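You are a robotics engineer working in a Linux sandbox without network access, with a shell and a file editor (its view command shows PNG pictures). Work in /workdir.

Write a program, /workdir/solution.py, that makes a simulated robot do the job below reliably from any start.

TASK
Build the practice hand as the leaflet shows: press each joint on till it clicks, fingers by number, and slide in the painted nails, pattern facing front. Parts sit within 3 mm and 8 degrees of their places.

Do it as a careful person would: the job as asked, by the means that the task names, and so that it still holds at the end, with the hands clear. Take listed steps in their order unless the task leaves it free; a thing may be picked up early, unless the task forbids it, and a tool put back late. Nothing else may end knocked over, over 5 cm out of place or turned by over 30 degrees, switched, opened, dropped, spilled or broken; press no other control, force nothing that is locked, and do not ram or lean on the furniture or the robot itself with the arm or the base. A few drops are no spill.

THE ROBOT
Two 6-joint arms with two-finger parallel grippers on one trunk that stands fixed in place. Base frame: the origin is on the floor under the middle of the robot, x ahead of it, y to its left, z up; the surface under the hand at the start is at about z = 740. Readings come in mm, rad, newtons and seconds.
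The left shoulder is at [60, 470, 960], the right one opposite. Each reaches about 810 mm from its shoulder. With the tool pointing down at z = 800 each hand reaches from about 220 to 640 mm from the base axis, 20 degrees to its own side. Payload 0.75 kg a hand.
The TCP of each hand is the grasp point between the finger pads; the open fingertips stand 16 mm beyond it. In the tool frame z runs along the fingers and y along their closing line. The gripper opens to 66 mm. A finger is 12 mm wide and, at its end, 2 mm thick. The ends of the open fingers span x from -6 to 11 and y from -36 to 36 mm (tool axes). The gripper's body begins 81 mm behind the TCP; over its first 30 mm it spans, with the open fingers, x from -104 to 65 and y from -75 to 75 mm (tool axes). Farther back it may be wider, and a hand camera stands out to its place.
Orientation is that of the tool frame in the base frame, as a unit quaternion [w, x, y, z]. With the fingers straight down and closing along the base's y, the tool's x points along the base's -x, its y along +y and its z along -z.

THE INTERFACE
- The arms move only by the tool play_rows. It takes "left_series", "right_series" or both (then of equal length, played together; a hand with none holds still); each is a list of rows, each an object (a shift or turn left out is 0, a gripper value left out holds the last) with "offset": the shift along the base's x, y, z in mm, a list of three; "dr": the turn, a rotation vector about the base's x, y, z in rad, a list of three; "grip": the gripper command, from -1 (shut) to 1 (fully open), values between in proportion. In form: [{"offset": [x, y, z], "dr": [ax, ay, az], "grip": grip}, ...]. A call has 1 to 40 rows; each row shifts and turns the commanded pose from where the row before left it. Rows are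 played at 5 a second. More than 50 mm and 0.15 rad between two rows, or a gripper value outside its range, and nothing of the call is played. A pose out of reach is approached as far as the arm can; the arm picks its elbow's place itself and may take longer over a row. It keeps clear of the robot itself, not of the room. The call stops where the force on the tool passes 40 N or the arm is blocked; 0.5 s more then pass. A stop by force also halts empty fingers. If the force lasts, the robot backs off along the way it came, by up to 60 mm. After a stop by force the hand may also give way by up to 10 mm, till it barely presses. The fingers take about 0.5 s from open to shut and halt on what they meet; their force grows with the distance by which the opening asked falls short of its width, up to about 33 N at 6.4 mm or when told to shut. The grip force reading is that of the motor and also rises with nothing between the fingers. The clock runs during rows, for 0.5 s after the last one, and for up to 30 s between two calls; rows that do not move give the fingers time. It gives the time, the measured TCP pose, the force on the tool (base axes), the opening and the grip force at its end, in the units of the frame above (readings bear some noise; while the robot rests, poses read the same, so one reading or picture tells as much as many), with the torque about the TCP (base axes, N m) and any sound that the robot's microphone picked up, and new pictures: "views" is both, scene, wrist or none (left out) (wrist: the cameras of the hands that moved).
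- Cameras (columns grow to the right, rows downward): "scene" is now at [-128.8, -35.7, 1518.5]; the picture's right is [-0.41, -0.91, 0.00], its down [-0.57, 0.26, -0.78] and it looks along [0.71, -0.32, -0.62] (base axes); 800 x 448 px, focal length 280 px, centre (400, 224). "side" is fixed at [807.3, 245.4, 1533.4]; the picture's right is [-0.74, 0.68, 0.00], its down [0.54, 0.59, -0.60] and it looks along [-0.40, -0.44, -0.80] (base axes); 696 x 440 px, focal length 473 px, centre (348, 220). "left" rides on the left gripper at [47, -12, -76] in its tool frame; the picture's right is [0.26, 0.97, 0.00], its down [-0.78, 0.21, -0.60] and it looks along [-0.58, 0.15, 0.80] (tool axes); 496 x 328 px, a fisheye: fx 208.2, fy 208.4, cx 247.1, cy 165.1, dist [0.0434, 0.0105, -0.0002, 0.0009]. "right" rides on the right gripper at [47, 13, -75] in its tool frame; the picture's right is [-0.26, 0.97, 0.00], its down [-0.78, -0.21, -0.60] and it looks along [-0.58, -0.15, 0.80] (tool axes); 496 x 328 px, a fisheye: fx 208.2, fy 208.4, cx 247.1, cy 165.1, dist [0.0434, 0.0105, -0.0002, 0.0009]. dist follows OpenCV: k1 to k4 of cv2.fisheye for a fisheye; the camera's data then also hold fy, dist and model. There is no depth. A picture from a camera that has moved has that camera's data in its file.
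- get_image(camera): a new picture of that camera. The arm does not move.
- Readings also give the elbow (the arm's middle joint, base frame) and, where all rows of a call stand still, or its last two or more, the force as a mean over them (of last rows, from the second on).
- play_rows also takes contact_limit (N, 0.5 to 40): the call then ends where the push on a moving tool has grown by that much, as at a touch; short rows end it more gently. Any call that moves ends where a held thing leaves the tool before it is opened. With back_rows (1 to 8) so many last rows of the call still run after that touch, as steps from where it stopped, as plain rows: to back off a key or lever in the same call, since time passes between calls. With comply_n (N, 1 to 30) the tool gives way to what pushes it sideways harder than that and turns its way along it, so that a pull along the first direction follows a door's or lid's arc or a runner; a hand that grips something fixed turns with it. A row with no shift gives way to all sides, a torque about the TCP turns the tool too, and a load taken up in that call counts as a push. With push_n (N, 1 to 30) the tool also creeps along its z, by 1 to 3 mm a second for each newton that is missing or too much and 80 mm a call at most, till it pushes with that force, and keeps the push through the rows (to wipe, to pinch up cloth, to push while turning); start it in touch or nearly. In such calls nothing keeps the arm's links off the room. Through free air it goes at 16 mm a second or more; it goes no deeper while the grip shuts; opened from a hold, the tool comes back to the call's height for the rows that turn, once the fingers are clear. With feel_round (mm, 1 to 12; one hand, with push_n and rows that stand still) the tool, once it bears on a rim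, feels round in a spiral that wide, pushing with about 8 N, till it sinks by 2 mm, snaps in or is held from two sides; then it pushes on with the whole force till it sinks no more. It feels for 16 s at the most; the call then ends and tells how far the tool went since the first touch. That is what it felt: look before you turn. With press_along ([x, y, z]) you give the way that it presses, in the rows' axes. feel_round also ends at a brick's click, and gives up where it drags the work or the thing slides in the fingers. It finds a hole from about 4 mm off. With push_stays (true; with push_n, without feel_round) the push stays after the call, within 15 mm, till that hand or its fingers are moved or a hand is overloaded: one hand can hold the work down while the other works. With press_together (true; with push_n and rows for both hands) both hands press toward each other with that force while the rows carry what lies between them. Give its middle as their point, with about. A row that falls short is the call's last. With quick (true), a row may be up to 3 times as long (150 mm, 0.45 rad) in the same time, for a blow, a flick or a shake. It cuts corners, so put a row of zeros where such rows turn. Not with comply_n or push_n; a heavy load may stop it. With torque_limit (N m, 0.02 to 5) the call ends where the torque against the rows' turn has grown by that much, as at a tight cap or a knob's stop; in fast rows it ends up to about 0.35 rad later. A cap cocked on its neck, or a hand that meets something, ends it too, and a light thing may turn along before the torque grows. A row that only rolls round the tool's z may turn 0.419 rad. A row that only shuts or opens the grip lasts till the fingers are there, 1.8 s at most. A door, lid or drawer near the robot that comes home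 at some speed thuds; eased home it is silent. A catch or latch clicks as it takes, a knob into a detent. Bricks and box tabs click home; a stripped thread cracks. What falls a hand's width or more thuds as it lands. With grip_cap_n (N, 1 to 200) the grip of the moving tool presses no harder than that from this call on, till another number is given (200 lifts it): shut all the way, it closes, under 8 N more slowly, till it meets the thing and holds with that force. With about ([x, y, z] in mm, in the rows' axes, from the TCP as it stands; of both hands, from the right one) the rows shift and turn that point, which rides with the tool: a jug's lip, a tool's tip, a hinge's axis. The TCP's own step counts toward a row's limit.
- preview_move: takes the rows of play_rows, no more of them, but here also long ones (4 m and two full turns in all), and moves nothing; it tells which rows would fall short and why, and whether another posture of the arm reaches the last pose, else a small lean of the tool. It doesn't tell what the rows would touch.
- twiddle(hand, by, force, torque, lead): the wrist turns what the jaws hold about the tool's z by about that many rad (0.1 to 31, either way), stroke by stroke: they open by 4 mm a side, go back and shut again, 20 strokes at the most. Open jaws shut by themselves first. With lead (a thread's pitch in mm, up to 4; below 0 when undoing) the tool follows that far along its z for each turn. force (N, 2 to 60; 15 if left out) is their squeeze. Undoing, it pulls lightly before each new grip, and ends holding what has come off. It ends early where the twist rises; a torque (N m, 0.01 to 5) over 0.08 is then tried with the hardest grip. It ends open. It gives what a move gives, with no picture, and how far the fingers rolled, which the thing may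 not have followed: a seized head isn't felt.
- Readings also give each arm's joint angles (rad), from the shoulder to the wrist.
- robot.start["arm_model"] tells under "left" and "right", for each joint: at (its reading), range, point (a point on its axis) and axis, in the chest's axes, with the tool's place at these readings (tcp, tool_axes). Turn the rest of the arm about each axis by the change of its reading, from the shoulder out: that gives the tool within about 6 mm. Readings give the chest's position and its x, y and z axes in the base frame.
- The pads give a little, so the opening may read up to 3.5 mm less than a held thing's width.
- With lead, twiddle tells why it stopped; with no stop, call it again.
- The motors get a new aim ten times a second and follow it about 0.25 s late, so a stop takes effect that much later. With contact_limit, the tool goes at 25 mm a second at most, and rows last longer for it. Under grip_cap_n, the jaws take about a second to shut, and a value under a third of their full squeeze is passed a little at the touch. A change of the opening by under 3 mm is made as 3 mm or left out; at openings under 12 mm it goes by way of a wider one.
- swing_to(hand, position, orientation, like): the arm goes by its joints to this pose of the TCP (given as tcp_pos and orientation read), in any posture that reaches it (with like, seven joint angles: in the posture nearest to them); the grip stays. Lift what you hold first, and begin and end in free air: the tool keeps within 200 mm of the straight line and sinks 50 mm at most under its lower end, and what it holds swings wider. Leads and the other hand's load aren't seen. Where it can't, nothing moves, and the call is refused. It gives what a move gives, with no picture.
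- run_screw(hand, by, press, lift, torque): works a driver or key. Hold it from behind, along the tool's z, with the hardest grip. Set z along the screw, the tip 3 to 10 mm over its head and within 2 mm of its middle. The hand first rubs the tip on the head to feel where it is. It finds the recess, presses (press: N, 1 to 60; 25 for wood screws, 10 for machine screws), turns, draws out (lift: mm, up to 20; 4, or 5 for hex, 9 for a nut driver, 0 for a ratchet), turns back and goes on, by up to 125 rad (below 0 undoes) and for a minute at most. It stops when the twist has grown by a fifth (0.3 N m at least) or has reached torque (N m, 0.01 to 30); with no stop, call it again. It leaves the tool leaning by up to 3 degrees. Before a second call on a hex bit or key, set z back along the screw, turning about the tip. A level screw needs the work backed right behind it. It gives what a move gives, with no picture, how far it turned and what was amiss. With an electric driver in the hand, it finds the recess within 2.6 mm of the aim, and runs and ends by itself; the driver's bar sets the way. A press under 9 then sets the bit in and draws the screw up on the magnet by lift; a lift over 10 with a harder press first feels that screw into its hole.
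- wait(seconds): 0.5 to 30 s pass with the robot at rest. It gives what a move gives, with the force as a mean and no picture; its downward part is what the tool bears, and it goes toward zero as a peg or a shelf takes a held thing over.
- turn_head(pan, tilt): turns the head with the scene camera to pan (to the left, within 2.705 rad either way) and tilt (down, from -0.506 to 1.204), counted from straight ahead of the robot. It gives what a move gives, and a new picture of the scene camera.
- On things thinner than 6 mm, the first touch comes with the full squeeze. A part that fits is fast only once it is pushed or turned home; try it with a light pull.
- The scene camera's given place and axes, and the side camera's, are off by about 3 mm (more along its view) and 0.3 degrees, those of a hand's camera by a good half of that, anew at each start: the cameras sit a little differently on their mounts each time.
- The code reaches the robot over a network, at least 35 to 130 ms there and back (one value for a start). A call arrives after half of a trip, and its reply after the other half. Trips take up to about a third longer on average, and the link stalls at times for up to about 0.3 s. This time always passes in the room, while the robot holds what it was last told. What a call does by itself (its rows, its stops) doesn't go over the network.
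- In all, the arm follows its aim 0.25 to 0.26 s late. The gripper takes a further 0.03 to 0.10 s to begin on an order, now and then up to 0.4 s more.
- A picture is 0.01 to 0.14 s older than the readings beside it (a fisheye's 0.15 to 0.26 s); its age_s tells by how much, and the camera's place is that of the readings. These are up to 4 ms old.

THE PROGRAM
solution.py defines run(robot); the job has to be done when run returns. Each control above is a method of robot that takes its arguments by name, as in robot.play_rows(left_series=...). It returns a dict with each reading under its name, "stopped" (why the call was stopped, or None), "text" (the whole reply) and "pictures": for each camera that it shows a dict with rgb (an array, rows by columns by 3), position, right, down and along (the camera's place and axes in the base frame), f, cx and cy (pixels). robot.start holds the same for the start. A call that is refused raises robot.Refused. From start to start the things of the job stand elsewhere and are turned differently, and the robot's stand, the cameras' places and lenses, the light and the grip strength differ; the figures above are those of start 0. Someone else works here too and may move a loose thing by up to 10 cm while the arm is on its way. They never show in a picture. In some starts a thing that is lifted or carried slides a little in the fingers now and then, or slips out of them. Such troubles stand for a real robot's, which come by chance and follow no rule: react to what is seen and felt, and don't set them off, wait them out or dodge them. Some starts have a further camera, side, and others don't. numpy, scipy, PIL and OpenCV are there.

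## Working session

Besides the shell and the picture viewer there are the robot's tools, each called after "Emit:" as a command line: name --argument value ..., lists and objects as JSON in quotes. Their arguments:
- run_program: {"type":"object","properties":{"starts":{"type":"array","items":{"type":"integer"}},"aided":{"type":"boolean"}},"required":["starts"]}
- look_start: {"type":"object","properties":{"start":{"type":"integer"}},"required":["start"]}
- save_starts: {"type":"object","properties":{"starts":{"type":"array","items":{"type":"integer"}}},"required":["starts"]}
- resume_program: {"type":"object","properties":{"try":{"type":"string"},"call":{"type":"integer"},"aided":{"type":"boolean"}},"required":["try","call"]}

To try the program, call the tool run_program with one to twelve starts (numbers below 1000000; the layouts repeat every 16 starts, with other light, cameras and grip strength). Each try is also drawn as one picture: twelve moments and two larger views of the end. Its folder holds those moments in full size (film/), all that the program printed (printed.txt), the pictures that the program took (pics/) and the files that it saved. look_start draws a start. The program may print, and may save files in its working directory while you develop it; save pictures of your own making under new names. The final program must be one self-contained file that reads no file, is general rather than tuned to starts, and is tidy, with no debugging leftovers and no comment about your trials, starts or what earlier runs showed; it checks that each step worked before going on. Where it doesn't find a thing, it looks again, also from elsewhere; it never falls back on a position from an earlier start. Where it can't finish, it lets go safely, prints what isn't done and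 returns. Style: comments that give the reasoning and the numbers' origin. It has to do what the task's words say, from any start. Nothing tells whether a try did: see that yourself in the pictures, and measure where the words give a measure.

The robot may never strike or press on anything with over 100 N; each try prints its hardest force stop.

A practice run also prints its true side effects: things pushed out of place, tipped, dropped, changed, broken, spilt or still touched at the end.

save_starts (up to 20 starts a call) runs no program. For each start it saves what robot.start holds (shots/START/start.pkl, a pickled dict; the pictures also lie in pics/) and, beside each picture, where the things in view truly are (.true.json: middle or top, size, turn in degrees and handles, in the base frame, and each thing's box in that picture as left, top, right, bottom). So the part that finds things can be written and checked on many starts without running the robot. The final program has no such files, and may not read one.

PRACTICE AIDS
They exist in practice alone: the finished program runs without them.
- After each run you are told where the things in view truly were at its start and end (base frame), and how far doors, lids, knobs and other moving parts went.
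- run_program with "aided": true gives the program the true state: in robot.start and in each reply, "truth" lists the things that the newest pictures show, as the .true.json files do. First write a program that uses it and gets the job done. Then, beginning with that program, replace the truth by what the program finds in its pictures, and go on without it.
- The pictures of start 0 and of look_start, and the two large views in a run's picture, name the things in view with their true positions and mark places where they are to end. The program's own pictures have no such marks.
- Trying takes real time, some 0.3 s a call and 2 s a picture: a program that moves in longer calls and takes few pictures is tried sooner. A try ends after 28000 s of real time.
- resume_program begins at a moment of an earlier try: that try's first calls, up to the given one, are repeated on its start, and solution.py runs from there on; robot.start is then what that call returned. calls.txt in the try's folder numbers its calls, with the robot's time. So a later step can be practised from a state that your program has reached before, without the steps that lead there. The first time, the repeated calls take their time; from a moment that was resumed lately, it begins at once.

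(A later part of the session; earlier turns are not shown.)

```bash
cd /workdir; cat src/c_vision.py
```

```text
# ---------------------------------------------------------------- fitting shapes to pictures

# log(R / G) and log(B / G) of the coloured things, against white; measured in the hands' pictures.
HUES = {'skin': (0.21, -0.17), 'green': (-0.2, -0.12), 'orange': (0.55, -0.25), 'blue': (-0.3, 0.19),
        'pink': (0.4, 0.2), 'purple': (0.22, 0.52), 'board': (-0.1, 0.08), 'table': (-0.035, 0.055)}


def hue_of(colours):
    logs = np.log(colours + 2)
    return logs[..., [0, 2]] - logs[..., [1]]


def shows(hues, paint):
    """Whether each hue is that of a paint; shade deepens it, and gloss and blur pale it."""
    share = (hues @ [1, 1j]) / (np.asarray(paint) @ [1, 1j])
    return (np.abs(np.angle(share)) < 0.42) & (np.abs(share) > 0.55) & (np.abs(share) < 1.9)


def edge_probes():
    """For each pair of paints, the mix of R, G and B that rises from the second to the first.

    Hue is used where it differs, as shadows leave it alone. Where neither hue nor
    brightness differs much, the edge's sign is open and it counts for little.
    """
    colours = np.array(list(PAINT.values()), float)
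    bright = colours.mean(1)
    hue = colours / bright[:, None]
    by_hue = hue[:, None] - hue[None]
    by_light = np.log(bright[:, None] / bright[None])
    coloured = norm(by_hue, axis=2) > 0.25
    vague = ~coloured & (np.abs(by_light) <= 0.3)
    return np.where(coloured[..., None], unit(by_hue), np.where(vague, 1, np.sign(by_light))[..., None] / 3), vague


PROBE, VAGUE = edge_probes()
TELLING_HUE = np.array([HUES[name] if name in HUES and norm(HUES[name]) > 0.2 else (9, 9) for name in PAINT])
GAMMA = 1.4    # undoes enough of the tone curve that bright things measure no wider than they are


def camera_pose(picture):
    u, _, v = np.linalg.svd(np.c_[picture['right'], picture['down'], picture['along']])
    pose = shift(*picture['position'])
    pose[:3, :3] = u @ v
    return pose


class View:
    """A picture, the frame of its camera and the bodies that are expected in it."""

    def __init__(self, picture, frame, bodies, tints=()):
        self.image = picture['rgb'].astype(np.float32)
        self.tint = np.median(tints, axis=0) if len(tints) else np.zeros(2)
        self.frame, self.bodies = frame, list(bodies)
        self.focal = np.array([picture['f'], picture.get('fy', picture['f'])])
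        self.centre = np.array([picture['cx'], picture['cy']])
        self.fisheye = picture.get('dist')

    def bend(self, angle):
        return np.polyval(np.r_[self.fisheye[::-1], 1], angle ** 2)

    def project(self, points):
        """Pixels of points that are given in the camera's axes."""
        if self.fisheye is None:
            return self.centre + self.focal * points[:, :2] / np.maximum(points[:, 2:], 1)
        aside = np.hypot(points[:, X], points[:, Y]) + 1e-9
        angle = np.arctan2(aside, points[:, Z])
        return self.centre + self.focal * points[:, :2] * (angle * self.bend(angle) / aside)[:, None]

    def pixels(self, points):
        return self.project(apply(inv(self.frame.world()), points))

    def rays(self, pixels):
        flat = (pixels - self.centre) / self.focal
        if self.fisheye is None:
            return unit(np.c_[flat, np.ones(len(flat))])
        angle = radius = norm(flat, axis=1) + 1e-9
        for _ in range(6):
            angle = radius / self.bend(angle)
        return np.c_[flat * (np.sin(angle) / radius)[:, None], np.cos(angle)]

    def inside(self, pixels, margin=4):
        within = ((pixels > margin) & (pixels < np.array(self.image.shape[1::-1]) - 1 - margin)).all(1)
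        # The fisheye's picture is black outside a circle of 235 px.
        return within if self.fisheye is None else within & (norm(pixels - self.centre, axis=1) < 235 - margin)

    def cast(self, rays, bodies=None):
        """Depth, paint and body number of what each ray meets first."""
        camera = self.frame.world()
        depth, paint, owner = np.full(len(rays), 1e4), np.full(len(rays), INK['room']), np.full(len(rays), -1)
        for number, body in enumerate(self.bodies if bodies is None else bodies):
            local = inv(body.world()) @ camera
            turned = rays @ local[:3, :3].T
            for solid in body.solids:
                reach = solid.hit(local[:3, 3], turned)
                nearer = reach < depth
                depth[nearer], paint[nearer], owner[nearer] = reach[nearer], solid.paint, number
        return depth, paint, owner

    def outline(self, bodies, gap=3.):
        """Points some px apart on the visible edges of bodies, with normals and the paints on both sides."""
        found = []
        for number, body in enumerate(bodies):
            seen = inv(self.frame.world()) @ body.world()
            eye = inv(seen)[:3, 3]
            for shape in body.shapes:
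                edges = shape.outline(eye)
                if not len(edges):
                    continue
                start, end = shape.points[edges[:, 0]], shape.points[edges[:, 1]]
                length = self.focal[0] * np.arccos(np.clip((unit(start - eye) * unit(end - eye)).sum(1), -1, 1))
                length = np.minimum(length, np.sqrt(60 * length))    # long straight edges need few points
                run = np.r_[0, np.cumsum(length)]
                pitch = np.clip(run[-1] / 16, 1, gap)
                at = np.arange(pitch / 2, run[-1], pitch)
                edge = np.searchsorted(run, at) - 1
                local = start[edge] + (end - start)[edge] * ((at - run[edge]) / length[edge])[:, None]
                paints = (shape.inner, shape.outer) if isinstance(shape, Mark) else (-1, -1)
                found.append((local, apply(seen, local), unit((end - start)[edge]) @ seen[:3, :3].T,
                              np.tile([number, self.bodies.index(body), *paints], (len(at), 1))))
        if not found:
            return None
        local, point, tangent, tag = map(np.concatenate, zip(*found))
        keep = self.inside(self.project(point)) & (point[:, Z] > 10) & (norm(point, axis=1) > 30)
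        local, point, tangent, tag = local[keep], point[keep], tangent[keep], tag[keep]
        pixel, distance = self.project(point), norm(point, axis=1)
        normal = unit(self.project(point + 0.01 * tangent) - pixel)[:, ::-1] * [1, -1]
        rays = np.vstack([unit(point), self.rays(pixel + 1.2 * normal), self.rays(pixel - 1.2 * normal)])
        depth, paint, owner = (a.reshape(3, -1) for a in self.cast(rays))
        mark = tag[:, 2] >= 0
        inner, outer = np.where(mark, tag[:, 2], paint[1]), np.where(mark, tag[:, 3], paint[2])
        keep = depth[0] > distance - np.where(mark, 1.5, 0.3)
        # Leave out what grazes something in front, and edges between equal paints.
        in_front = (owner[1:] != tag[:, 1]) & (depth[1:] < distance - 6)
        keep &= ~(in_front & (paint[1:] != INK['table']) & (paint[1:] != INK['board'])).any(0)
        keep &= (inner != outer) | (np.abs(depth[1] - depth[2]) > 12) & (inner == INK['skin'])
        if not keep.any():
            return None
        own = owner[1:] == tag[:, 1]
        outward = np.where(own[0] == own[1], np.sign(depth[1] - depth[2]), own[1] * 2 - 1) * ~mark
        found = {'local': local, 'pixel': pixel, 'normal': normal, 'body': tag[:, 0], 'outward': outward,
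                 'doubt': np.hypot(1, 0.4 * self.focal[0] / distance),    # the shapes are true to about 0.2 mm
                 'probe': PROBE[inner, outer], 'vague': VAGUE[inner, outer],
                 'hue': TELLING_HUE[np.where(outward > 0, outer, inner)]}
        return {name: values[keep] for name, values in found.items()}

    def find_edges(self, outline, reach):
        """Offset along each normal (px) of the best edge within reach, and how much it counts."""
        offsets = np.arange(-reach - 1.5, reach + 1.6, 0.5)
        normal = outline['normal'][:, None]
        across = outline['pixel'][:, None] + normal * offsets[:, None]
        colour = sum(cv2.remap(self.image, (across + k * normal[..., ::-1] * [1, -1]).astype(np.float32), None,
                               cv2.INTER_CUBIC, borderMode=cv2.BORDER_REPLICATE) for k in (-1, 0, 1)) / 3
        colour = np.maximum(colour, 1) / np.exp(np.insert(self.tint, 1, 0))
        level = colour.mean((1, 2), keepdims=True)
        light = colour ** GAMMA / (colour ** GAMMA).mean((1, 2), keepdims=True) * level / (level + 25)
        rise = (light[:, 4:] + light[:, 3:-1] - light[:, 1:-3] - light[:, :-4]) / (2 * GAMMA)
        slope = (rise * outline['probe'][:, None]).sum(2)
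        slope = np.where(outline['vague'][:, None], np.abs(slope), slope)
        # What lies behind a part may have any colour; failing a clear edge, any step counts where its paint ends.
        painted = np.pad(shows(hue_of(colour), outline['hue'][:, None]) * 1, ((0, 0), (2, 2)), 'edge')
        ends = (painted[:, :-8] - painted[:, 8:]) * outline['outward'][:, None] > 0
        failing = ends.any(1) & (slope.max(1) < 0.06)
        slope[failing] = (0.4 * norm(rise, axis=2) * cv2.dilate(np.uint8(ends), np.ones((1, 5))))[failing]
        middle, offsets = slope[:, 1:-1], offsets[3:-3]
        peak = (middle >= slope[:, :-2]) & (middle > slope[:, 2:])
        score = peak * np.minimum(middle, 0.15 + 0.2 * middle) * np.exp(-0.5 * (offsets / reach) ** 2)
        best = score.argmax(1)
        before, top, after = (slope[np.arange(len(best)), best + k] for k in range(3))
        weight = np.clip((top - 0.025) / 0.06, 0, 1) * (score.max(1) > 0) * np.where(outline['vague'], 0.3, 1)
        offset = offsets[best] + 0.25 * (before - after) / np.minimum(before - 2 * top + after, -1e-9)
        return np.where(weight > 0, offset, 0), weight

    def best_shift(self, outline, reach):
        """The shift of the whole outline (px) that lays it on the most edges."""
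        stride = 2 if reach > 12 else 1
        image = cv2.GaussianBlur(self.image, (0, 0), 0.6 + 0.6 * stride)
        level = cv2.blur(image.mean(2), (7, 7))[..., None] + 25
        slopes = np.dstack([cv2.Sobel(image, cv2.CV_32F, *d) / level for d in ((1, 0), (0, 1))]) * (1 + stride) / 6
        slopes = np.pad(slopes, ((reach, reach), (reach, reach), (0, 0)))
        steps = np.arange(-reach, reach + 1, stride)
        votes = np.zeros((len(steps), len(steps)))
        sure = ~outline['vague']
        for (u, v), normal, probe in zip(np.round(outline['pixel'][sure]).astype(int), outline['normal'][sure],
                                         outline['probe'][sure]):
            window = slopes[v:v + 2 * reach + 1:stride, u:u + 2 * reach + 1:stride]
            votes += np.clip(window @ np.outer(normal, probe).ravel(), -0.05, 0.12)
        votes -= 0.1 * max(votes.max(), 1e-6) * (steps ** 2 + steps[:, None] ** 2) / reach ** 2
        row, column = np.unravel_index(votes.argmax(), votes.shape)
        return steps[[column, row]]

    def equations(self, outline, bodies, goal, frames):
        """How each outline point moves with each frame's pose and each body's swelling; how far its goal is (px)."""
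        camera = self.frame.world()
        placed = np.array([body.world() for body in bodies])[outline['body']]
        world = np.einsum('nij,nj->ni', placed[:, :3, :3], outline['local']) + placed[:, :3, 3]
        point = apply(inv(camera), world)
        pixel, normal = self.project(point), outline['normal']
        slope = np.stack([((self.project(point + 0.01 * e) - pixel) * normal).sum(1) / 0.01 for e in np.eye(3)], 1)
        slope = slope @ camera[:3, :3].T
        columns = []
        for frame in frames:
            sign = np.array([(frame in body.chain()) - (frame in self.frame.chain()) for body in bodies])
            pose = frame.world()
            columns.append(np.c_[slope @ pose[:3, :3], np.cross(world - pose[:3, 3], slope) @ pose[:3, :3]]
                           * sign[outline['body'], None])
        columns.append(np.eye(len(bodies))[outline['body']] * outline['outward'][:, None])
        return np.hstack(columns), ((goal - pixel) * normal).sum(1)


def spread(mm, degrees, axes=np.eye(4)):
    """Inverse covariance of a pose that is known to so many mm and degrees (one number or one for each axis).

    With axes, the pose itself, the numbers count in its parent's axes instead of its own.
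    """
    turned = np.kron(np.eye(2), axes[:3, :3])
    return turned.T @ np.diag(1 / np.r_[np.broadcast_to(mm, 3), rad(np.broadcast_to(degrees, 3))] ** 2) @ turned


def sliding(mm, degrees):
    """What is known of a thing that may have slid and turned so far on a level top."""
    return spread((mm, mm, 0.02), (0.02, 0.02, degrees))


class Fit:
    """Moves frames till the outlines of bodies lie on the edges in the views.

    free gives each frame that may move the inverse covariance of its present pose, or of its home. Blur
    makes a body look some 0.3 px wider or narrower; that is fitted too, or it would pass for distance.
    """

    def __init__(self, views, bodies, free, reaches=(5, 3, 2), search=0):
        self.frames, self.bodies = list(free), list(bodies)
        before = [frame.pose if frame.home is None else frame.home for frame in self.frames]
        prior = block_diag(*free.values(), np.eye(len(bodies)) / 0.3 ** 2)
        self.swelling = np.zeros(len(bodies))
        for stage, reach in enumerate(reaches):
            matches = []
            for view in views:
                outline = view.outline(self.bodies)
                if outline:
                    if search and not stage:
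                        outline['pixel'] += view.best_shift(outline, search)
                    offset, weight = view.find_edges(outline, reach)
                    matches.append((view, outline, outline['pixel'] + outline['normal'] * offset[:, None], weight))
            for k in range(5):
                self.normal = prior.copy()
                pull = -prior @ np.concatenate([untwist(inv(b) @ f.pose) for b, f in zip(before, self.frames)]
                                               + [self.swelling])
                scale = max(0.45, 0.3 * reach * 0.7 ** k)    # px; wider misses count less and less
                self.hits, self.tried = np.zeros((2, len(self.bodies)))
                self.misses = []    # px, of the edges that were found
                for view, outline, goal, weight in matches:
                    slopes, miss = view.equations(outline, self.bodies, goal, self.frames)
                    miss -= self.swelling[outline['body']] * outline['outward']
                    doubt = scale * outline['doubt']
                    trust = weight / (2 * doubt) ** 2 / (1 + (miss / doubt) ** 2 * bool(k or stage))
                    self.normal += (slopes.T * trust) @ slopes
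                    pull += slopes.T @ (trust * miss)
                    sure = ~outline['vague']
                    self.misses += list(miss[sure & (weight > 0)])
                    np.add.at(self.tried, outline['body'], sure)
                    np.add.at(self.hits, outline['body'], sure & (weight > 0) & (np.abs(miss) < 0.8 * outline['doubt']))
                change = np.linalg.solve(self.normal, pull)
                self.swelling += change[6 * len(free):]
                for frame, six in zip(self.frames, change[:6 * len(free)].reshape(-1, 6)):
                    frame.pose = frame.pose @ twist(six)

    def share(self, body=None):
        """The part of a body's outline (or of all) that lies on edges."""
        pick = slice(None) if body is None else self.bodies.index(body)
        return np.sum(self.hits[pick]) / max(np.sum(self.tried[pick]), 1)

    def merit(self):
        """For comparing guesses: the outline that is found less that which isn't."""
        return 2 * self.hits.sum() - self.tried.sum()

    def information(self, frame):
        i = 6 * self.frames.index(frame)
        return np.linalg.inv(np.linalg.inv(self.normal)[i:i + 6, i:i + 6])
```

```bash
cd /workdir; cat src/d_arm.py src/e_clearance.py
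```

```text
# ---------------------------------------------------------------- one arm

OPEN, FULL_SQUEEZE = 66., 200
# Dead band of each joint (rad): how far its aim has to turn back before it follows. These
# lie at the low end of the measured bands, since too much would overshoot. Joint 2 carries
# the arm, so its band is given for a reach of 500 mm and grows with the reach.
BAND = np.array([9, 21, 13, 3.5, 3, 10]) / 1000
# Stiffness of the joints (N mm a rad), from pressing on the table.
STIFFNESS = np.array([240, 240, 240, 150, 150, 150]) * 1000.
STILL = [np.zeros(6)] * 3    # after three such rows the arm is within 0.2 mm of its rest
# What the calibration may find: joint offsets, sag of joints 2, 3 and 5, the
# shoulder's shift and turn, and the camera's shift and turn on its mount.
TOLERANCES = np.r_[0.03, 0.03, 0.03, 0.08, 0.04, 0.04, 0.015, 0.015, 0.015, 6, 6, 6, 0.008, 0.008, 0.002,
                   1.5, 1.5, 1.5, 0.004, 0.004, 0.004]


class Trouble(Exception):
    """A step that didn't work out; it may be tried anew."""


class Stopped(Trouble):
    """The robot ended a move early."""


class Arm:
    """Moves an arm in true coordinates, which its camera teaches it."""

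    def __init__(self, robot, hand):
        self.robot, self.hand = robot, hand
        self.slack = np.zeros(6)          # where each aim stands in its dead band, from -0.5 to 0.5
        self.aim = None                   # the joints' aims, while the tool bears on something
        self.bands = BAND.copy()
        self.errors = np.zeros(len(TOLERANCES))
        self.sightings = []
        self.correction = np.eye(4)       # what the last picture showed beyond the calibration
        self.tool = Frame(np.eye(4))
        self.camera = Frame(np.eye(4), self.tool)
        self.jaws = [Frame(np.eye(4), self.tool, jaw_shapes(side)) for side in (1, -1)]
        self.tints = []
        self.clicked = False
        self.squeeze = FULL_SQUEEZE
        self.take(robot.start)
        self.mount = inv(self.read) @ camera_pose(robot.start['pictures'][hand])
        self.camera.pose = self.mount

    def take(self, reply):
        """Takes over the readings of a reply."""
        w, x, y, z = reply[self.hand + '_orientation']
        self.read = shift(*reply[self.hand + '_tcp_pos'])
        self.read[:3, :3] = Rotation.from_quat([x, y, z, w]).as_matrix()
        self.q = np.delete(reply[self.hand + '_joint angles'], 2)
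        self.width = reply[self.hand + '_gripper_width']
        self.force = np.array(reply[self.hand + '_wrist_force'])
        self.reply = reply
        self.tool.pose = self.correction @ self.modelled(self.q, self.read, self.errors)
        for jaw, side in zip(self.jaws, (1, -1)):
            jaw.pose = shift(y=side * self.width / 2)

    # Calibration

    def joint_errors(self, q, errors):
        """True minus read joint angles; the sag follows each link's lever."""
        upper, lower = np.sin(q[..., 1] + ELBOW_KINK), np.sin(q[..., 1] + q[..., 2])
        wrist = np.sin(q[..., 1] + q[..., 2] + q[..., 4] * np.cos(q[..., 3]))
        none = 0 * upper
        return errors[:6] + np.stack([none, errors[6] * (upper + 0.6 * lower - 1.3), errors[7] * (lower - 0.9), none,
                                      errors[8] * (wrist - 0.5), none], -1)

    def base_error(self, errors):
        at = shift(*shoulder(self.hand))
        return at @ twist(errors[9:15]) @ inv(at)

    def modelled(self, q, read, errors):
        true = forward(self.hand, q + self.joint_errors(q, errors))
        return self.base_error(errors) @ true @ inv(forward(self.hand, q)) @ read

    def pose_at(self, q):
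        """The true pose of the tool at these joint readings."""
        return self.base_error(self.errors) @ forward(self.hand, q + self.joint_errors(q, self.errors))

    def joints_for(self, pose, *longest):
        """The joint readings at which the tool truly has this pose."""
        true = inverse(self.hand, inv(self.base_error(self.errors)) @ pose, *longest)
        return true - self.joint_errors(true, self.errors)

    def learn(self, information):
        """Adds the pose in which a picture showed the camera to the calibration."""
        seen = self.camera.world()
        # The calibration leaves about 0.5 mm and 0.2 degrees, however sharp a picture is.
        floor = np.linalg.inv(spread(0.5, 0.2))
        weight = np.linalg.cholesky(np.linalg.inv(np.linalg.inv(information) + floor)).T
        self.sightings = [s for s in self.sightings if norm(s[0] - self.q) > 0.15][-60:]
        self.sightings.append((self.q, self.read, inv(seen @ inv(self.camera.pose)), self.camera.pose, weight))
        q, read, back, mount, weights = map(np.array, zip(*self.sightings))

        def misses(errors):
            off = back @ self.modelled(q, read, errors) @ self.mount @ twist(errors[15:]) @ inv(mount)
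            return np.einsum('nij,nj->ni', weights, untwist(off))

        for _ in range(3 if len(q) < 10 else 1):
            miss = misses(self.errors)
            slopes = np.stack([(misses(self.errors + 0.01 * e) - miss) / 0.01 for e in np.diag(TOLERANCES)], -1)
            trust = 1 / (1 + (miss ** 2).sum(1) / 30 * (len(q) > 4))
            normal = np.einsum('nia,n,nib->ab', slopes, trust, slopes) + np.eye(len(TOLERANCES))
            pull = np.einsum('nia,n,ni->a', slopes, trust, miss) + self.errors / TOLERANCES
            self.errors = self.errors - TOLERANCES * np.linalg.solve(normal, pull)
        self.uncertainty = np.linalg.inv(normal)
        self.camera.pose = self.mount @ twist(self.errors[15:])
        self.tool.pose = seen @ inv(self.camera.pose)
        self.believe()

    def believe(self):
        """Keeps the tool's pose as pictures have just shown it for the moves near here."""
        self.correction = self.tool.pose @ inv(self.modelled(self.q, self.read, self.errors))

    # Motion

    def at(self, point):
        return apply(self.tool.pose, point)

    def band(self, q):
        reach = norm((forward(self.hand, q)[:3, 3] - shoulder(self.hand))[:2])
        return self.bands * [1, reach / 500, 1, 1, 1, 1]

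    def play(self, steps, opening=None, **options):
        """Plays rows of shift and turn."""
        if self.aim is not None:
            self.aim = inverse(self.hand, functools.reduce(stepped, steps, forward(self.hand, self.aim)))
        rows = [{'offset': np.round(s[:3], 3).tolist(), 'dr': np.round(s[3:], 5).tolist()} for s in steps]
        if opening is not None:    # the jaws get 0.4 s before the arm moves
            rows = [{'grip': float(np.clip(2 * opening / OPEN - 1, -1, 1))}, {'offset': [0, 0, 0]}] + rows
        for first in range(0, len(rows), 40):
            reply = self.robot.play_rows(**{self.hand + '_series': rows[first:first + 40]}, **options)
            self.take(reply)
            self.clicked |= any(line.startswith('heard') and ('snap' in line or 'click' in line)
                                for line in reply['text'].split('\n'))
            if reply['stopped'] or 'out of reach' in reply['text']:
                self.slack, self.aim = np.zeros(6), None
                raise Stopped('the %s hand was stopped: %s' % (self.hand, reply['stopped'] or 'out of reach'))

    def follow(self, path, pace=1., **options):
        """Goes along straight lines in joint space through the given joint angles."""
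        if not len(path):
            return
        aims, now, self.aim = [self.q + self.slack * self.band(self.q)], self.q, None
        for q in path:
            band = self.band(q)
            slack = np.clip(self.slack + 6 * (q - now) / band, -0.5, 0.5)
            aims += [aims[-1] + (slack - self.slack) * band + 0.02 * (q - now), q + slack * band]
            now, self.slack = q, slack
        fine = np.concatenate([np.linspace(a, b, 30)[:-1] for a, b in zip(aims, aims[1:])] + [aims[-1:]])
        poses = forward(self.hand, fine)
        # A row may be 50 mm and 0.15 rad long; the joints, too, are kept to small steps.
        cost = np.max([norm(np.diff(poses[:, :3, 3], axis=0), axis=1) / 44,
                       norm(untwist(poses[1:] @ inv(poses[:-1]))[:, 3:], axis=1) / 0.13,
                       np.abs(np.diff(fine, axis=0)).max(1) / 0.16], 0) / pace
        run = np.r_[0, np.cumsum(cost + 1e-9)]
        # The first and last rows are half as long, to start and stop softly.
        count = int(run[-1]) + 2
        at = np.r_[0, (np.arange(count - 1) + 0.5) / (count - 1), 1] * run[-1]
        poses = forward(self.hand, np.stack([np.interp(at, run, column) for column in fine.T], 1))
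        # The farther the arm reaches, the lower it hangs: 0.038 mm a mm, measured.
        poses[:, Z, 3] += 0.038 * norm((poses[:, :3, 3] - shoulder(self.hand))[:, :2], axis=1)
        if np.abs(now - self.q).max() > 0.4:
            self.correction = np.eye(4)    # it only holds near the posture of its picture
        self.play([step_between(a, b) for a, b in zip(poses, poses[1:])] + STILL, **options)

    def line_to(self, pose):
        """Joint angles along a straight line from the tool to a true pose."""
        step = step_between(self.tool.pose, pose)
        count = int(max(norm(step[:3]) / 15, norm(step[3:]) / 0.1)) + 1
        path = self.joints_for(np.array([stepped(self.tool.pose, step * k / count) for k in range(count + 1)]))
        return path[1:] - path[0] + self.q

    def glide(self, pose, pace=0.4, **options):
        self.follow(self.line_to(pose), pace, **options)

    def command_for(self, by, point):
        """The shift to ask for so that a point of the tool shifts by so much, and each joint's share of it.

        The aim isn't turned for this: turns come out some 5 mrad off, shifts don't.
        """
        slopes, band = jacobian(self.hand, self.q, point), self.band(self.q)
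        joints_per_mm = np.linalg.inv(slopes)[:, :3]
        step = np.array(by, float)
        for _ in range(400):
            asked = joints_per_mm @ step
            lost = np.clip(asked, (-0.5 - self.slack) * band, (0.5 - self.slack) * band)
            step += 0.3 * (by - slopes[:3] @ (asked - lost))
        return step, asked - lost, lost / band

    def nudge(self, by, point=(0, 0, 0)):
        """Shifts a point of the tool, allowing for the joints' dead bands; returns what adapt learns from."""
        step, turned, taken_up = self.command_for(by, point)
        before, count = self.q, int(norm(step) / 6) + 1
        self.slack = self.slack + taken_up
        self.play([np.r_[step / count, 0, 0, 0]] * count + STILL)
        return turned, self.q - before, taken_up

    def adapt(self, meant, turned, taken_up):
        """Learns from how far the three large joints turned in a nudge through free air."""
        way = np.sign(meant) * [1, 1, 1, 0, 0, 0]
        # One that hasn't stirred is still short of its band's end; one that turned back shows the band's width.
        stuck = (np.abs(turned) < 0.0005) & (np.abs(meant) > 0.0007)
        self.slack = self.slack - 0.15 * way * stuck
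        wider = (0.4 * (meant - turned) * way + 0.12 * self.bands * np.abs(way) * stuck) * (np.abs(taken_up) > 0.8)
        self.bands = np.clip(self.bands + wider, 0.7 * BAND, 1.6 * BAND)

    def lower(self, point, place, within, shares=(0.3, 0.35, 0.45, 0.55, 1)):
        """Brings a point of the tool down to a true place in free air, mending its sideways miss on the way.

        Joint 2 has the widest dead band, and going down in steps never turns it back.
        """
        for attempt in range(2):
            if attempt:
                self.nudge(place - self.at(point) + 11 * UP, point)
            for share in shares:
                miss = place - self.at(point)
                if share == 1 and miss[Z] > -0.5 and norm(miss[:2]) < within:
                    break
                self.adapt(*self.nudge([miss[X], miss[Y], min(share * miss[Z], -0.8)], point))
            if norm((place - self.at(point))[:2]) < 1.5 * within:
                break

    def brace(self):
        """From here on the tool may be held up by something, so its aim is kept track of."""
        self.aim, self.anchor = self.q + self.slack * self.band(self.q), self.read

    def bear(self, point, force):
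        """Presses a point of the tool with a force on what it touches.

        The joints are springs of about 2 mm a newton in all, so the aim lies far beyond the tool. Each
        gets the lag that its share of the force takes; a plain shift would press askew by 35 degrees.
        """
        if self.aim is None:
            self.brace()
        slopes = jacobian(self.hand, self.q, point)
        self.slack = np.clip(600 * np.linalg.solve(slopes, np.r_[unit(force), 0, 0, 0]), -0.5, 0.5)
        # The tool stays where the work has pushed it, but not turned: a part is a hinge between the pads.
        rest = self.q + np.linalg.solve(slopes, np.r_[0, 0, 0, step_between(self.read, self.anchor)[3:]])
        aim = rest + self.slack * self.band(self.q) + force @ slopes[:3] / STIFFNESS
        poses = forward(self.hand, np.linspace(self.aim, aim, int(np.abs(aim - self.aim).max() / 0.012) + 2))
        self.play([step_between(a, b) for a, b in zip(poses, poses[1:])] + STILL)

    def ease(self, point):
        self.bear(point, np.zeros(3))
        self.aim = None

    def touch_down(self, point):
        """Lowers a point of the tool till it lags 2 mm behind its aim, then lets it rest there with 1 N."""
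        self.brace()
        owed = 0
        for _ in range(12):
            was = self.at(point)[Z]
            self.nudge(-1.5 * UP, point)
            owed = max(0, owed + 1.5 - (was - self.at(point)[Z]))
            if owed > 2:
                break
        self.bear(point, -UP)

    def grip(self, opening, squeeze=None):
        """The squeeze (N) lasts till another is given."""
        if squeeze in (None, self.squeeze):
            return self.play(STILL[:2], opening)
        self.squeeze = squeeze
        self.play(STILL * 2, opening, grip_cap_n=squeeze)

    def picture(self):
        """A picture at rest: the fisheye's are up to 0.26 s old, so the arm first stands still for a row."""
        self.play(STILL[:1], views='wrist')
        return self.reply['pictures'][self.hand]


# ---------------------------------------------------------------- keeping clear

# The hand behind its jaws, in tool axes: rail, camera mount, housing and wrist. The rail is as
# the robot's description gives it; the corners of the next two were felt by touching the table.
HAND_BODY = [block(*box, 'robot') for box in ((-40, 40, -75, 75, -111, -81), (30, 65, -32, 32, -115, -85),
                                              (-104, -40, -25, 25, -145, -96), (-36, 36, -36, 36, -235, -111))]
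FOREARM_BODY = block(-35, 35, -35, 35, -FOREARM, 0, 'robot')
FOREARM_POINTS = FOREARM_BODY.cloud(30)
# Grades of room: beside and under the jaws, beside and under the rest (mm), and the cost of having no more.
GRADES = ((6, 2, 20, 12, 0.), (3.5, 2, 13, 8, 0.3), (2, 1.5, 8, 5, 1.), (0.8, 0.5, 5, 3, 3.), (0, 0, 3, 2, 6.))


@functools.lru_cache(None)
def hand_points(opening, coarse=False):
    """Points on the jaws and on the rest of the hand."""
    jaws = [solid.cloud(pitch * (5 if coarse else 1)) + [0, side * opening / 2, 0]
            for side in (1, -1) for solid, pitch in zip(jaw_shapes(side), (6, 2.5))]
    jaws += [solid.points + [0, side * opening / 2, 0] for side in (1, -1) for solid in jaw_shapes(side)]
    body = [solid.cloud(40 if coarse else 10) for solid in HAND_BODY] + [solid.points for solid in HAND_BODY]
    return np.vstack(jaws), np.vstack(body)


@functools.lru_cache(None)
def arm_points():
    """Points on hand and forearm, close enough together to leave no holes in a relief."""
    return np.vstack([solid.cloud(5) for solid in HAND_BODY]), FOREARM_BODY.cloud(5)


def arm_cloud(arm):
    hand, forearm = arm_points()
    return np.vstack([apply(arm.tool.pose, hand), apply(links(arm.hand, arm.q)[2], forearm)]
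                     + [apply(jaw.world(), jaw.cloud(3)) for jaw in arm.jaws])


class Relief:
    """The height of all that a hand has to keep off, on a grid.

    What is clear of it at one height is clear all the way up, so hands come and go from above.
    """
    CELL, CORNER, SIZE = 1.5, np.array([-50., -700.]), (700, 930)

    def __init__(self, floor, clouds=()):
        self.tops = {0: floor.astype(np.float32)}
        for points in clouds:
            np.maximum.at(self.tops[0].ravel(), self.cells(points), points[:, Z].astype(np.float32))

    @classmethod
    def places(cls):
        rows, columns = grid(*map(np.arange, cls.SIZE))
        return (np.c_[rows, columns] + 0.5) * cls.CELL + cls.CORNER

    def cells(self, points):
        row, column = (np.clip((points[..., k] - self.CORNER[k]) / self.CELL, 0, self.SIZE[k] - 1).astype(np.int32)
                       for k in (X, Y))
        return row * self.SIZE[1] + column

    def top(self, beside):
        """The highest thing within so many mm of each cell."""
        if beside not in self.tops:
            steps = np.arange(-int(beside / self.CELL + 0.5), int(beside / self.CELL + 0.5) + 1) * self.CELL
            self.tops[beside] = cv2.dilate(self.tops[0], np.uint8(np.hypot(steps, steps[:, None]) <= beside + 0.75))
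        return self.tops[beside].ravel()

    def gaps(self, poses, points, besides):
        """For each margin and pose, the least height of points that ride with the pose."""
        found = [np.zeros((len(besides), 0))]
        for first in range(0, len(poses), 500):
            some = poses[first:first + 500].astype(np.float32)
            placed = points.astype(np.float32) @ np.swapaxes(some[:, :3, :3], 1, 2) + some[:, None, :3, 3]
            cells = self.cells(placed)
            found.append([(placed[..., Z] - self.top(beside)[cells]).min(1) for beside in besides])
        return np.hstack(found)

    def cost(self, poses, opening, coarse=False):
        """The cost of each pose of the tool by its grade of room."""
        beside_jaws, under_jaws, beside_body, under_body, costs = np.array(GRADES).T
        if coarse:    # few points need wide margins
            beside_jaws, beside_body = [12] * len(GRADES), [20] * len(GRADES)
        jaws, body = hand_points(opening, coarse)
        clear = ((self.gaps(poses, jaws, beside_jaws) >= under_jaws[:, None])
                 & (self.gaps(poses, body, beside_body) >= under_body[:, None]))
        return np.where(clear, costs[:, None], np.inf).min(0)


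class NoWay(Trouble):
    """Nothing has moved, as no way was found."""


def way_to(arm, pose, relief, load, at_least=0.):
    """Joint angles for going up, and for going across and down to over a pose, as low as is safe but at_least so high.

    load holds the points of what the hand carries; an empty hand opens once it is up.
    """
    points = np.vstack(hand_points(round(arm.width) if len(load) else OPEN, True) + (load,))
    margin = 13    # long moves arrive up to 8 mm off

    def room(q):
        q = np.asarray(q)
        forearm = relief.gaps(links(arm.hand, q)[2], FOREARM_POINTS, [margin])[0]
        return np.minimum(relief.gaps(arm.pose_at(q), points, [margin])[0], forearm)

    def limited(q):
        return np.clip(q, LOWEST - 0.12, HIGHEST + 0.12)

    def rise(start, least):
        """Up till the hand is clear, and as straight as the joints allow; the elbow stays 0.4 rad from straight."""
        q = arm.joints_for(shift(z=least + np.arange(0, 200, 10.)) @ start, 594)
        q = limited(q[:max(1, int(np.cumprod(spare(q) > -0.3).sum()))])
        clear = np.nonzero(room(q) >= margin)[0]
        return q[:clear[0] + 1] if len(clear) else q

    up, down = rise(arm.tool.pose, 0), rise(pose, at_least)
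    up = up - up[0] + arm.q
    # Turning joint 2 back lifts the whole arm; bending joint 3 as well draws it in.
    detours = [np.array([0, -back, bend, 0, 0, 0]) for back, bend in (
        (0, 0), (0.1, 0), (0.22, 0), (0.35, 0.25), (0.5, 0.2), (0.7, 0.6), (1, 0.8))]
    best, best_room = None, 3.
    for a, b in sorted(itertools.product(detours, detours), key=lambda pair: norm(pair[0]) + norm(pair[1])):
        corners = [up[-1], limited(up[-1] + a), limited(down[-1] + b), down[-1]]
        steps = np.vstack([np.linspace(p, q, int(np.abs(q - p).max() / 0.04) + 2) for p, q in zip(corners, corners[1:])])
        least = room(steps).min()
        if least > best_room:
            best, best_room = corners, least
        if least >= min(margin, room([up[-1], down[-1]]).min()) - 2:
            break
    if best is None:
        raise NoWay('there is no clear way for the %s hand' % arm.hand)
    return list(up[1:]), [q for q, before in zip(best[1:], best) if norm(q - before) > 0]
```

```bash
cd /workdir; cat src/f_parts.py
```

```text
# ---------------------------------------------------------------- parts and their grasps

PAD_MIDDLE = 3.5    # of the pointed pads, along the tool's x
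JAW_ROOM = 9.       # the jaws open by so much more than a part's width
# pose: of the tool in the part's axes; risk: the cost of holding the part so; pressing: that of pressing it on so;
# makeshift: above 0, the cost of a grasp in which a lying part may turn, good only for moving it;
# pinch: 1 where the ends of the jaws are to rest on the ground.
GRASP = np.dtype([('pose', float, (4, 4))] + [(name, float) for name in (
    'width', 'opening', 'risk', 'pressing', 'makeshift', 'pinch')])
TILTS = (0, 15, 30, 37, 45, 52, 60, 75, 90, 105, 120, 135)
AROUND = np.arange(0, 360, 15)


def grasp_family(width, azimuths, tilts, heights, depths, x=0., risk=0.):
    """Grasps across a part's axis; depth is how far along the jaws the axis lies.

    Pressing wants the camera on the low side, where it sees the joint, and a deep, low, steep grip.
    """
    azimuth, tilt, roll, height, depth = grid(azimuths, tilts, (0, 180), heights, depths)
    grasps = np.zeros(len(tilt), GRASP)
    grasps['pose'] = shift(x, 0, height) @ leaning(azimuth, tilt, roll) @ shift(-PAD_MIDDLE, 0, -depth)
    cost = ((tilt - 25) / 40) ** 2 + roll * tilt / 3000 + (depth - min(depths)) / 8 + (height - min(heights)) / 40
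    grasps['pressing'] = np.where(tilt <= 80, cost, np.inf)
    grasps['width'], grasps['opening'], grasps['risk'] = width, min(width + JAW_ROOM, OPEN), risk
    return grasps


def makeshift_grasps(part):
    """Grasps from above with the very ends of the jaws, to get a lying finger or tip out of a tight place."""
    across = grid((0, -15, 15, -30, 30, -45, 45), np.linspace(7, part.trunk - 7, 4), (0,))
    by_ends = grid((-70, 70, 90), (part.length / 2,), (-4, 0, 4))
    askew, along, aside = np.hstack([across, by_ends])
    k, flip, pitch, lean, room = grid(np.arange(len(askew)), (0, 180), np.arange(-60, 61, 10), (0, -12, 12), (JAW_ROOM, 5))
    askew, along, aside = rad(askew[k]), along[k], aside[k]
    pose = part.world()
    heading = np.arctan2(pose[Y, Z], pose[X, Z])
    tools = (shift(*(pose[:3, 3] + np.outer(along, pose[:3, Z])).T) @ turn(Z, heading + askew + rad(flip))
             @ turn(X, rad(lean)) @ shift(x=aside) @ leaning(0, pitch) @ shift(-PAD_MIDDLE, 0, -13))
    sine, cosine = np.abs(np.sin(askew)), np.cos(askew) + 1e-3
    grasps = np.zeros(len(k), GRASP)
    grasps['pose'], grasps['pressing'] = inv(pose) @ tools, np.inf
    grasps['width'] = np.round(np.minimum((18 + 10 * sine) / cosine, part.length * sine + 18 * cosine))
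    grasps['opening'] = grasps['width'] + room
    grasps['makeshift'] = (0.1 + sine + np.abs(aside) / 8 + (JAW_ROOM - room) / 4 + np.abs(lean) / 40
                           + np.abs(along - part.trunk / 2) / 40 + (pitch / 100) ** 2)
    return grasps[grasps['opening'] <= OPEN]


def pinches():
    """Grasps of a fallen nail by its edges or, just to move it, by its ends.

    It is only 2 mm high, so both jaws have to touch the ground; their ends are 12 mm wide.
    """
    face, spin, pitch = grid((-90, 90), (0, 90, 180, 270), (-32, -25, -18, -10, 0, 10, 18, 25, 32))
    by_ends = spin % 180 == 0
    grasps = np.zeros(len(face), GRASP)
    grasps['pose'] = (shift(z=np.where(by_ends, 19, 29)) @ turn(X, rad(face)) @ turn(Z, rad(spin)) @ shift(z=-0.9)
                      @ leaning(0, pitch) @ shift(-PAD_MIDDLE - 6 * np.sign(pitch), 0, -16))
    camera_high, downward = grasps['pose'][:, Z, X] > 0, -grasps['pose'][:, Z, Z]    # once the nail is upright
    grasps['pressing'] = np.where(downward > 0.15, 1.5 * camera_high + 1 - downward, np.inf)
    grasps['width'], grasps['pinch'], grasps['risk'] = np.where(by_ends, 38, 12), 1, 1.5 + (pitch / 25) ** 4 / 2
    grasps['opening'] = grasps['width'] + JAW_ROOM
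    return grasps


def shapes_of(kind, number):
    if kind in ('finger', 'nail'):
        return {'finger': finger_shapes, 'nail': nail_shapes}[kind](number)
    return {'cuff': cuff_shapes, 'palm': palm_shapes, 'tip': tip_shapes}[kind]()


@functools.lru_cache(None)
def grasps_of(kind, length):
    if kind == 'cuff':
        families = [grasp_family(41.3, (0, 180), TILTS, (13,), (8,)),
                    grasp_family(57.1, (90, 270), TILTS, (13,), (8,), risk=0.4)]
    elif kind == 'palm':
        families = [grasp_family(27.5, (0, 180), TILTS[:7], (68,), (4,), x, risk=abs(x) / 20) for x in (-25, 0, 25)]
    elif kind == 'nail':
        families = [grasp_family(2, (0, 180), TILTS[:8] + (68,), (32,), (10,)), pinches()]
    else:
        families = [grasp_family(18.3, AROUND, TILTS, (14, 20) if length < 40 else (14, 22, length - 18), (5, 11))]
    grasps = np.concatenate(families)
    if kind == 'tip':    # it is squarish, and may roll toward its flats unseen as the jaws shut
        off_flats = np.abs(2 * grasps['pose'][:, X, Y] * grasps['pose'][:, Y, Y])
        grasps['pressing'] += 2.5 * off_flats
        grasps['risk'] += 0.4 * off_flats
    if kind == 'palm':    # the only part that is large enough to reach the hand or its camera
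        hand = np.vstack([hand_points(OPEN)[1], (47, 0, -70)])
        solids = Frame(None, None, palm_shapes()).solids
        room = [min(solid.distance(apply(pose, hand)).min() for solid in solids) for pose in grasps['pose']]
        grasps = grasps[np.array(room) > 10]
    return grasps


class Part(Frame):
    """A part of the kit, wherever it is."""

    def __init__(self, kind, number=0):
        super().__init__(np.eye(4), None, shapes_of(kind, number))
        self.kind, self.number = kind, number
        self.name = kind + (' %d' % number if number else '')
        self.paint = {'cuff': 'green', 'nail': COLOUR.get(number)}.get(kind, 'skin')
        self.round = kind in ('finger', 'tip')
        self.length = max(solid.points[:, Z].max() for solid in self.solids)
        self.trunk = self.length - PEG_HEIGHT * (kind in ('finger', 'palm'))
        self.grasps = grasps_of(kind, self.length)
        self.grasp = None     # the one it is held by
        self.shunned = []     # poses of the tool, in its axes, that have failed
        self.made_for = 0     # the finger that a tip has been felt to belong to
        self.refused = []     # the fingers that it has not fitted
        self.fetched = False
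        self.troubles = 0     # since it was last taken
        self.last_seen = None

    def middle(self):
        return apply(self.world(), (0, 0, self.trunk / 2))

    def lying(self):
        return abs(self.world()[Z, Z]) < 0.7

    def settle(self):
        """A fallen nail's roll is hard to see; it is taken to have none, and to lie flat unless it is clearly propped up."""
        if self.kind == 'nail' and self.lying():
            across, front, along = self.pose[Z, :3]
            middle = shift(z=self.trunk / 2)
            flat = middle @ turn(X, np.arctan(along / front) * (abs(along) < 0.08)) @ inv(middle)
            self.pose = self.pose @ turn(Z, -np.arctan(across / front)) @ flat

    def in_jaws(self, pose):
        """What is known of its pose in the jaws: it can't move across them, and a flat nail can only swing."""
        askew = 1.2 if self.kind == 'nail' and not self.grasp['pinch'] else 4
        rolling = np.diag([0, 0, 0, 0, 0, rad(6) ** 2 * self.round])
        return np.linalg.inv(np.linalg.inv(spread((1.5, 0.5, 1.5), (askew, 5, askew), pose)) + rolling)

    def revise_grasp(self):
        """If it has turned or slid in the jaws, that is its grasp from now on."""
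        off = untwist(self.pose @ self.grasp['pose'][0])
        if norm(off[:3]) > 4 or norm(off[3:]) > rad(8):
            self.grasp['pose'], self.home = inv(self.pose), self.pose
            self.grasp['pressing'] += norm(off[:3]) / 5 + 3 * norm(off[3:]) if norm(off[3:]) < 0.5 else np.inf

    def rests(self):
        """How it can rest on a level top at the origin: standing, face down and face up."""
        lying = turn(X, np.pi / 2) @ shift(z=-self.trunk / 2)
        height = max(solid.points[:, Y].max() for solid in self.solids)
        return [np.eye(4), shift(z=height) @ lying, shift(z=height) @ turn(Y, np.pi) @ lying]

    def lookalikes(self):
        """Turns about its middle after which it looks much the same."""
        middle = shift(z=self.trunk / 2)
        turns = [turn(axis, np.pi) for axis in (Z, X, Y)]
        if self.round:
            turns += list(turn(Z, rad([-135, -90, -50, -25, 25, 50, 90, 135])))
        return [middle @ some @ inv(middle) for some in turns]


def grips(arm, part, grasp):
    """Whether the shut jaws are as far apart as they would be with the part between them."""
    if grasp['makeshift'][0]:
        return arm.width > 12
    return max(0.3, grasp['width'][0] - 4) < arm.width < grasp['width'][0] + 4


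# ---------------------------------------------------------------- choosing grasps

REGRASP = 2.5    # the cost of putting a part down and taking it anew


def holding_cost(arm, places, grasps, relief, coarse=False):
    """For each pose of a part and each grasp, the cost of taking or leaving it there: by joints and room."""
    upward = np.einsum('pi,gij->pgj', places[:, Z, :3], grasps['pose'][:, :3, :3])    # in the tool's axes
    unfit = (np.abs(places[:, Z, Z, None]) > 0.7) & (grasps['makeshift'] > 0)
    # Slanting jaws would tip a standing part, and past 17 degrees the lower one can't get under a lying one.
    place, grasp = np.nonzero((np.abs(upward[..., Y]) < 0.3) & (upward[..., Z] < -0.15) & ~unfit)
    costs = np.full(upward.shape[:2], np.inf)
    if len(place):
        tools = shift(z=2.5 * grasps['pinch'][grasp]) @ places[place] @ grasps['pose'][grasp]
        left = spare(arm.joints_for(tools))
        if not coarse:
            left = np.minimum(left, spare(arm.joints_for(shift(z=45) @ tools)) + 0.05)
        for opening in np.unique(grasps['opening']):
            these = (left > 0) & (grasps['opening'][grasp] == opening)
            costs[place[these], grasp[these]] = (1.5 * np.clip(1 - left[these] / 0.25, 0, 1) ** 2
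                                                 + relief.cost(tools[these], opening, coarse))
    return costs + 8 * upward[..., Y] ** 2 + grasps['risk']


def pressing_cost(arm, seat, grasps, relief):
    """The same for pressing a part on; a nearly straight elbow moves in jerks, and at such a wrist the force readings go wild."""
    costs = grasps['pressing'].copy()
    some = np.isfinite(costs)
    if some.any():
        q = arm.joints_for(seat @ grasps['pose'][some])
        costs[some] += (holding_cost(arm, seat[None], grasps[some], relief)[0]
                        + 2 * np.clip(1.1 - q[:, 2], 0, 1) + 4 * np.clip(0.6 - q[:, 4], 0, 1))
    return costs


def taking_cost(arms, part, grasps, relief):
    """For each arm and grasp, the cost of taking a part where it is."""
    costs = np.array([holding_cost(arm, part.world()[None], grasps, relief)[0] for arm in arms]) + grasps['makeshift']
    if not part.lying():
        costs[:, grasps['pinch'] > 0] = np.inf
    for pose in part.shunned:
        off = untwist(inv(pose) @ grasps['pose'])
        costs += 1.5 * ((norm(off[:, :3], axis=1) < 20) & (norm(off[:, 3:], axis=1) < 0.35))
    return costs


def tightness(arms, part, relief):
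    """The cost of the easiest way to get hold of a part."""
    cost = taking_cost(arms, part, part.grasps, relief).min()
    if cost > 1 and part.round and part.lying():
        cost = min(cost, taking_cost(arms, part, makeshift_grasps(part), relief).min())
    return cost


class Plan:
    """The cheapest way to bring a part to its seat, by way of the given resting poses if need be.

    Unless it is due, the part is only brought as far as the first of these.
    """

    def __init__(self, arms, part, seat, rests, relief, due=True):
        self.arms, self.part, self.seat, self.rests, self.relief, self.due = arms, part, seat, rests, relief, due
        self.pressing = np.array([pressing_cost(arm, seat, part.grasps, relief) for arm in arms])

    def resting_cost(self, arm, rests, grasps, coarse=False):
        costs = holding_cost(arm, shift(z=2) @ rests, grasps, self.relief, coarse)
        if self.part.kind == 'nail':    # it has to be fitted into its upright rests
            for k in np.nonzero(rests[:, Z, Z] > 0.7)[0]:
                costs[k] = pressing_cost(arm, rests[k], grasps, self.relief)
        return costs

    def by_rests(self):
        """The cost from each resting pose on, and from each grasp by way of one; with up to three regrasps."""
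        resting = np.array([self.resting_cost(arm, self.rests, self.part.grasps, True) for arm in self.arms])
        onward = np.inf
        taking = np.where((self.rests[:, Z, Z, None] > 0.7) & (self.part.grasps['pinch'] > 0), np.inf, resting)
        for _ in range(3):
            values = REGRASP + (taking + np.minimum(self.pressing, onward)[:, None]).min((0, 2))
            onward = (resting + values[:, None]).min(1, initial=np.inf)
        return values, onward

    def first_grasp(self):
        """Cost, arm and grasp for taking the part where it is."""
        grasps = self.part.grasps
        taking = taking_cost(self.arms, self.part, grasps, self.relief)
        total = taking + (self.pressing if self.due else np.inf)
        if total.min() > REGRASP + 0.5:
            total = np.minimum(total, taking + self.by_rests[1])
        if total.min() > 2 * REGRASP + 1 and self.part.round and self.part.lying():
            makeshift = makeshift_grasps(self.part)
            taking = taking_cost(self.arms, self.part, makeshift, self.relief)
            grasps, total = np.r_[grasps, makeshift], np.c_[total, taking + 2 * REGRASP + 1]
        arm, grasp = np.unravel_index(total.argmin(), total.shape)
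        return total.min(), self.arms[arm], grasps[grasp:grasp + 1].copy()

    def destination(self, arm, grasp):
        """Where to bring the part as it lies in the jaws: the seat, a resting pose or nowhere."""
        direct = pressing_cost(arm, self.seat, grasp, self.relief)[0] if self.due else np.inf
        if direct <= REGRASP + self.pressing.min() + 1 < np.inf:
            return self.seat
        rests, values = self.rests, np.minimum(self.by_rests[0], 50)
        total = self.resting_cost(arm, rests, grasp)[:, 0] + values
        if self.part.round and not np.isfinite(total).any():    # as a last resort it is laid down rolled to one side
            lying, rolls = np.abs(rests[:, Z, Z]) < 0.7, turn(Z, rad(np.arange(15, 180, 15)))
            rests, values = (rests[lying, None] @ rolls).reshape(-1, 4, 4), np.repeat(values[lying], len(rolls))
            total = self.resting_cost(arm, rests, grasp)[:, 0] + values + 5 - 2 * np.abs(rests[:, Z, Y])
        least = total.min(initial=np.inf)
        if np.isfinite(min(direct, least)):
            return self.seat if direct <= least else rests[total.argmin()]
```

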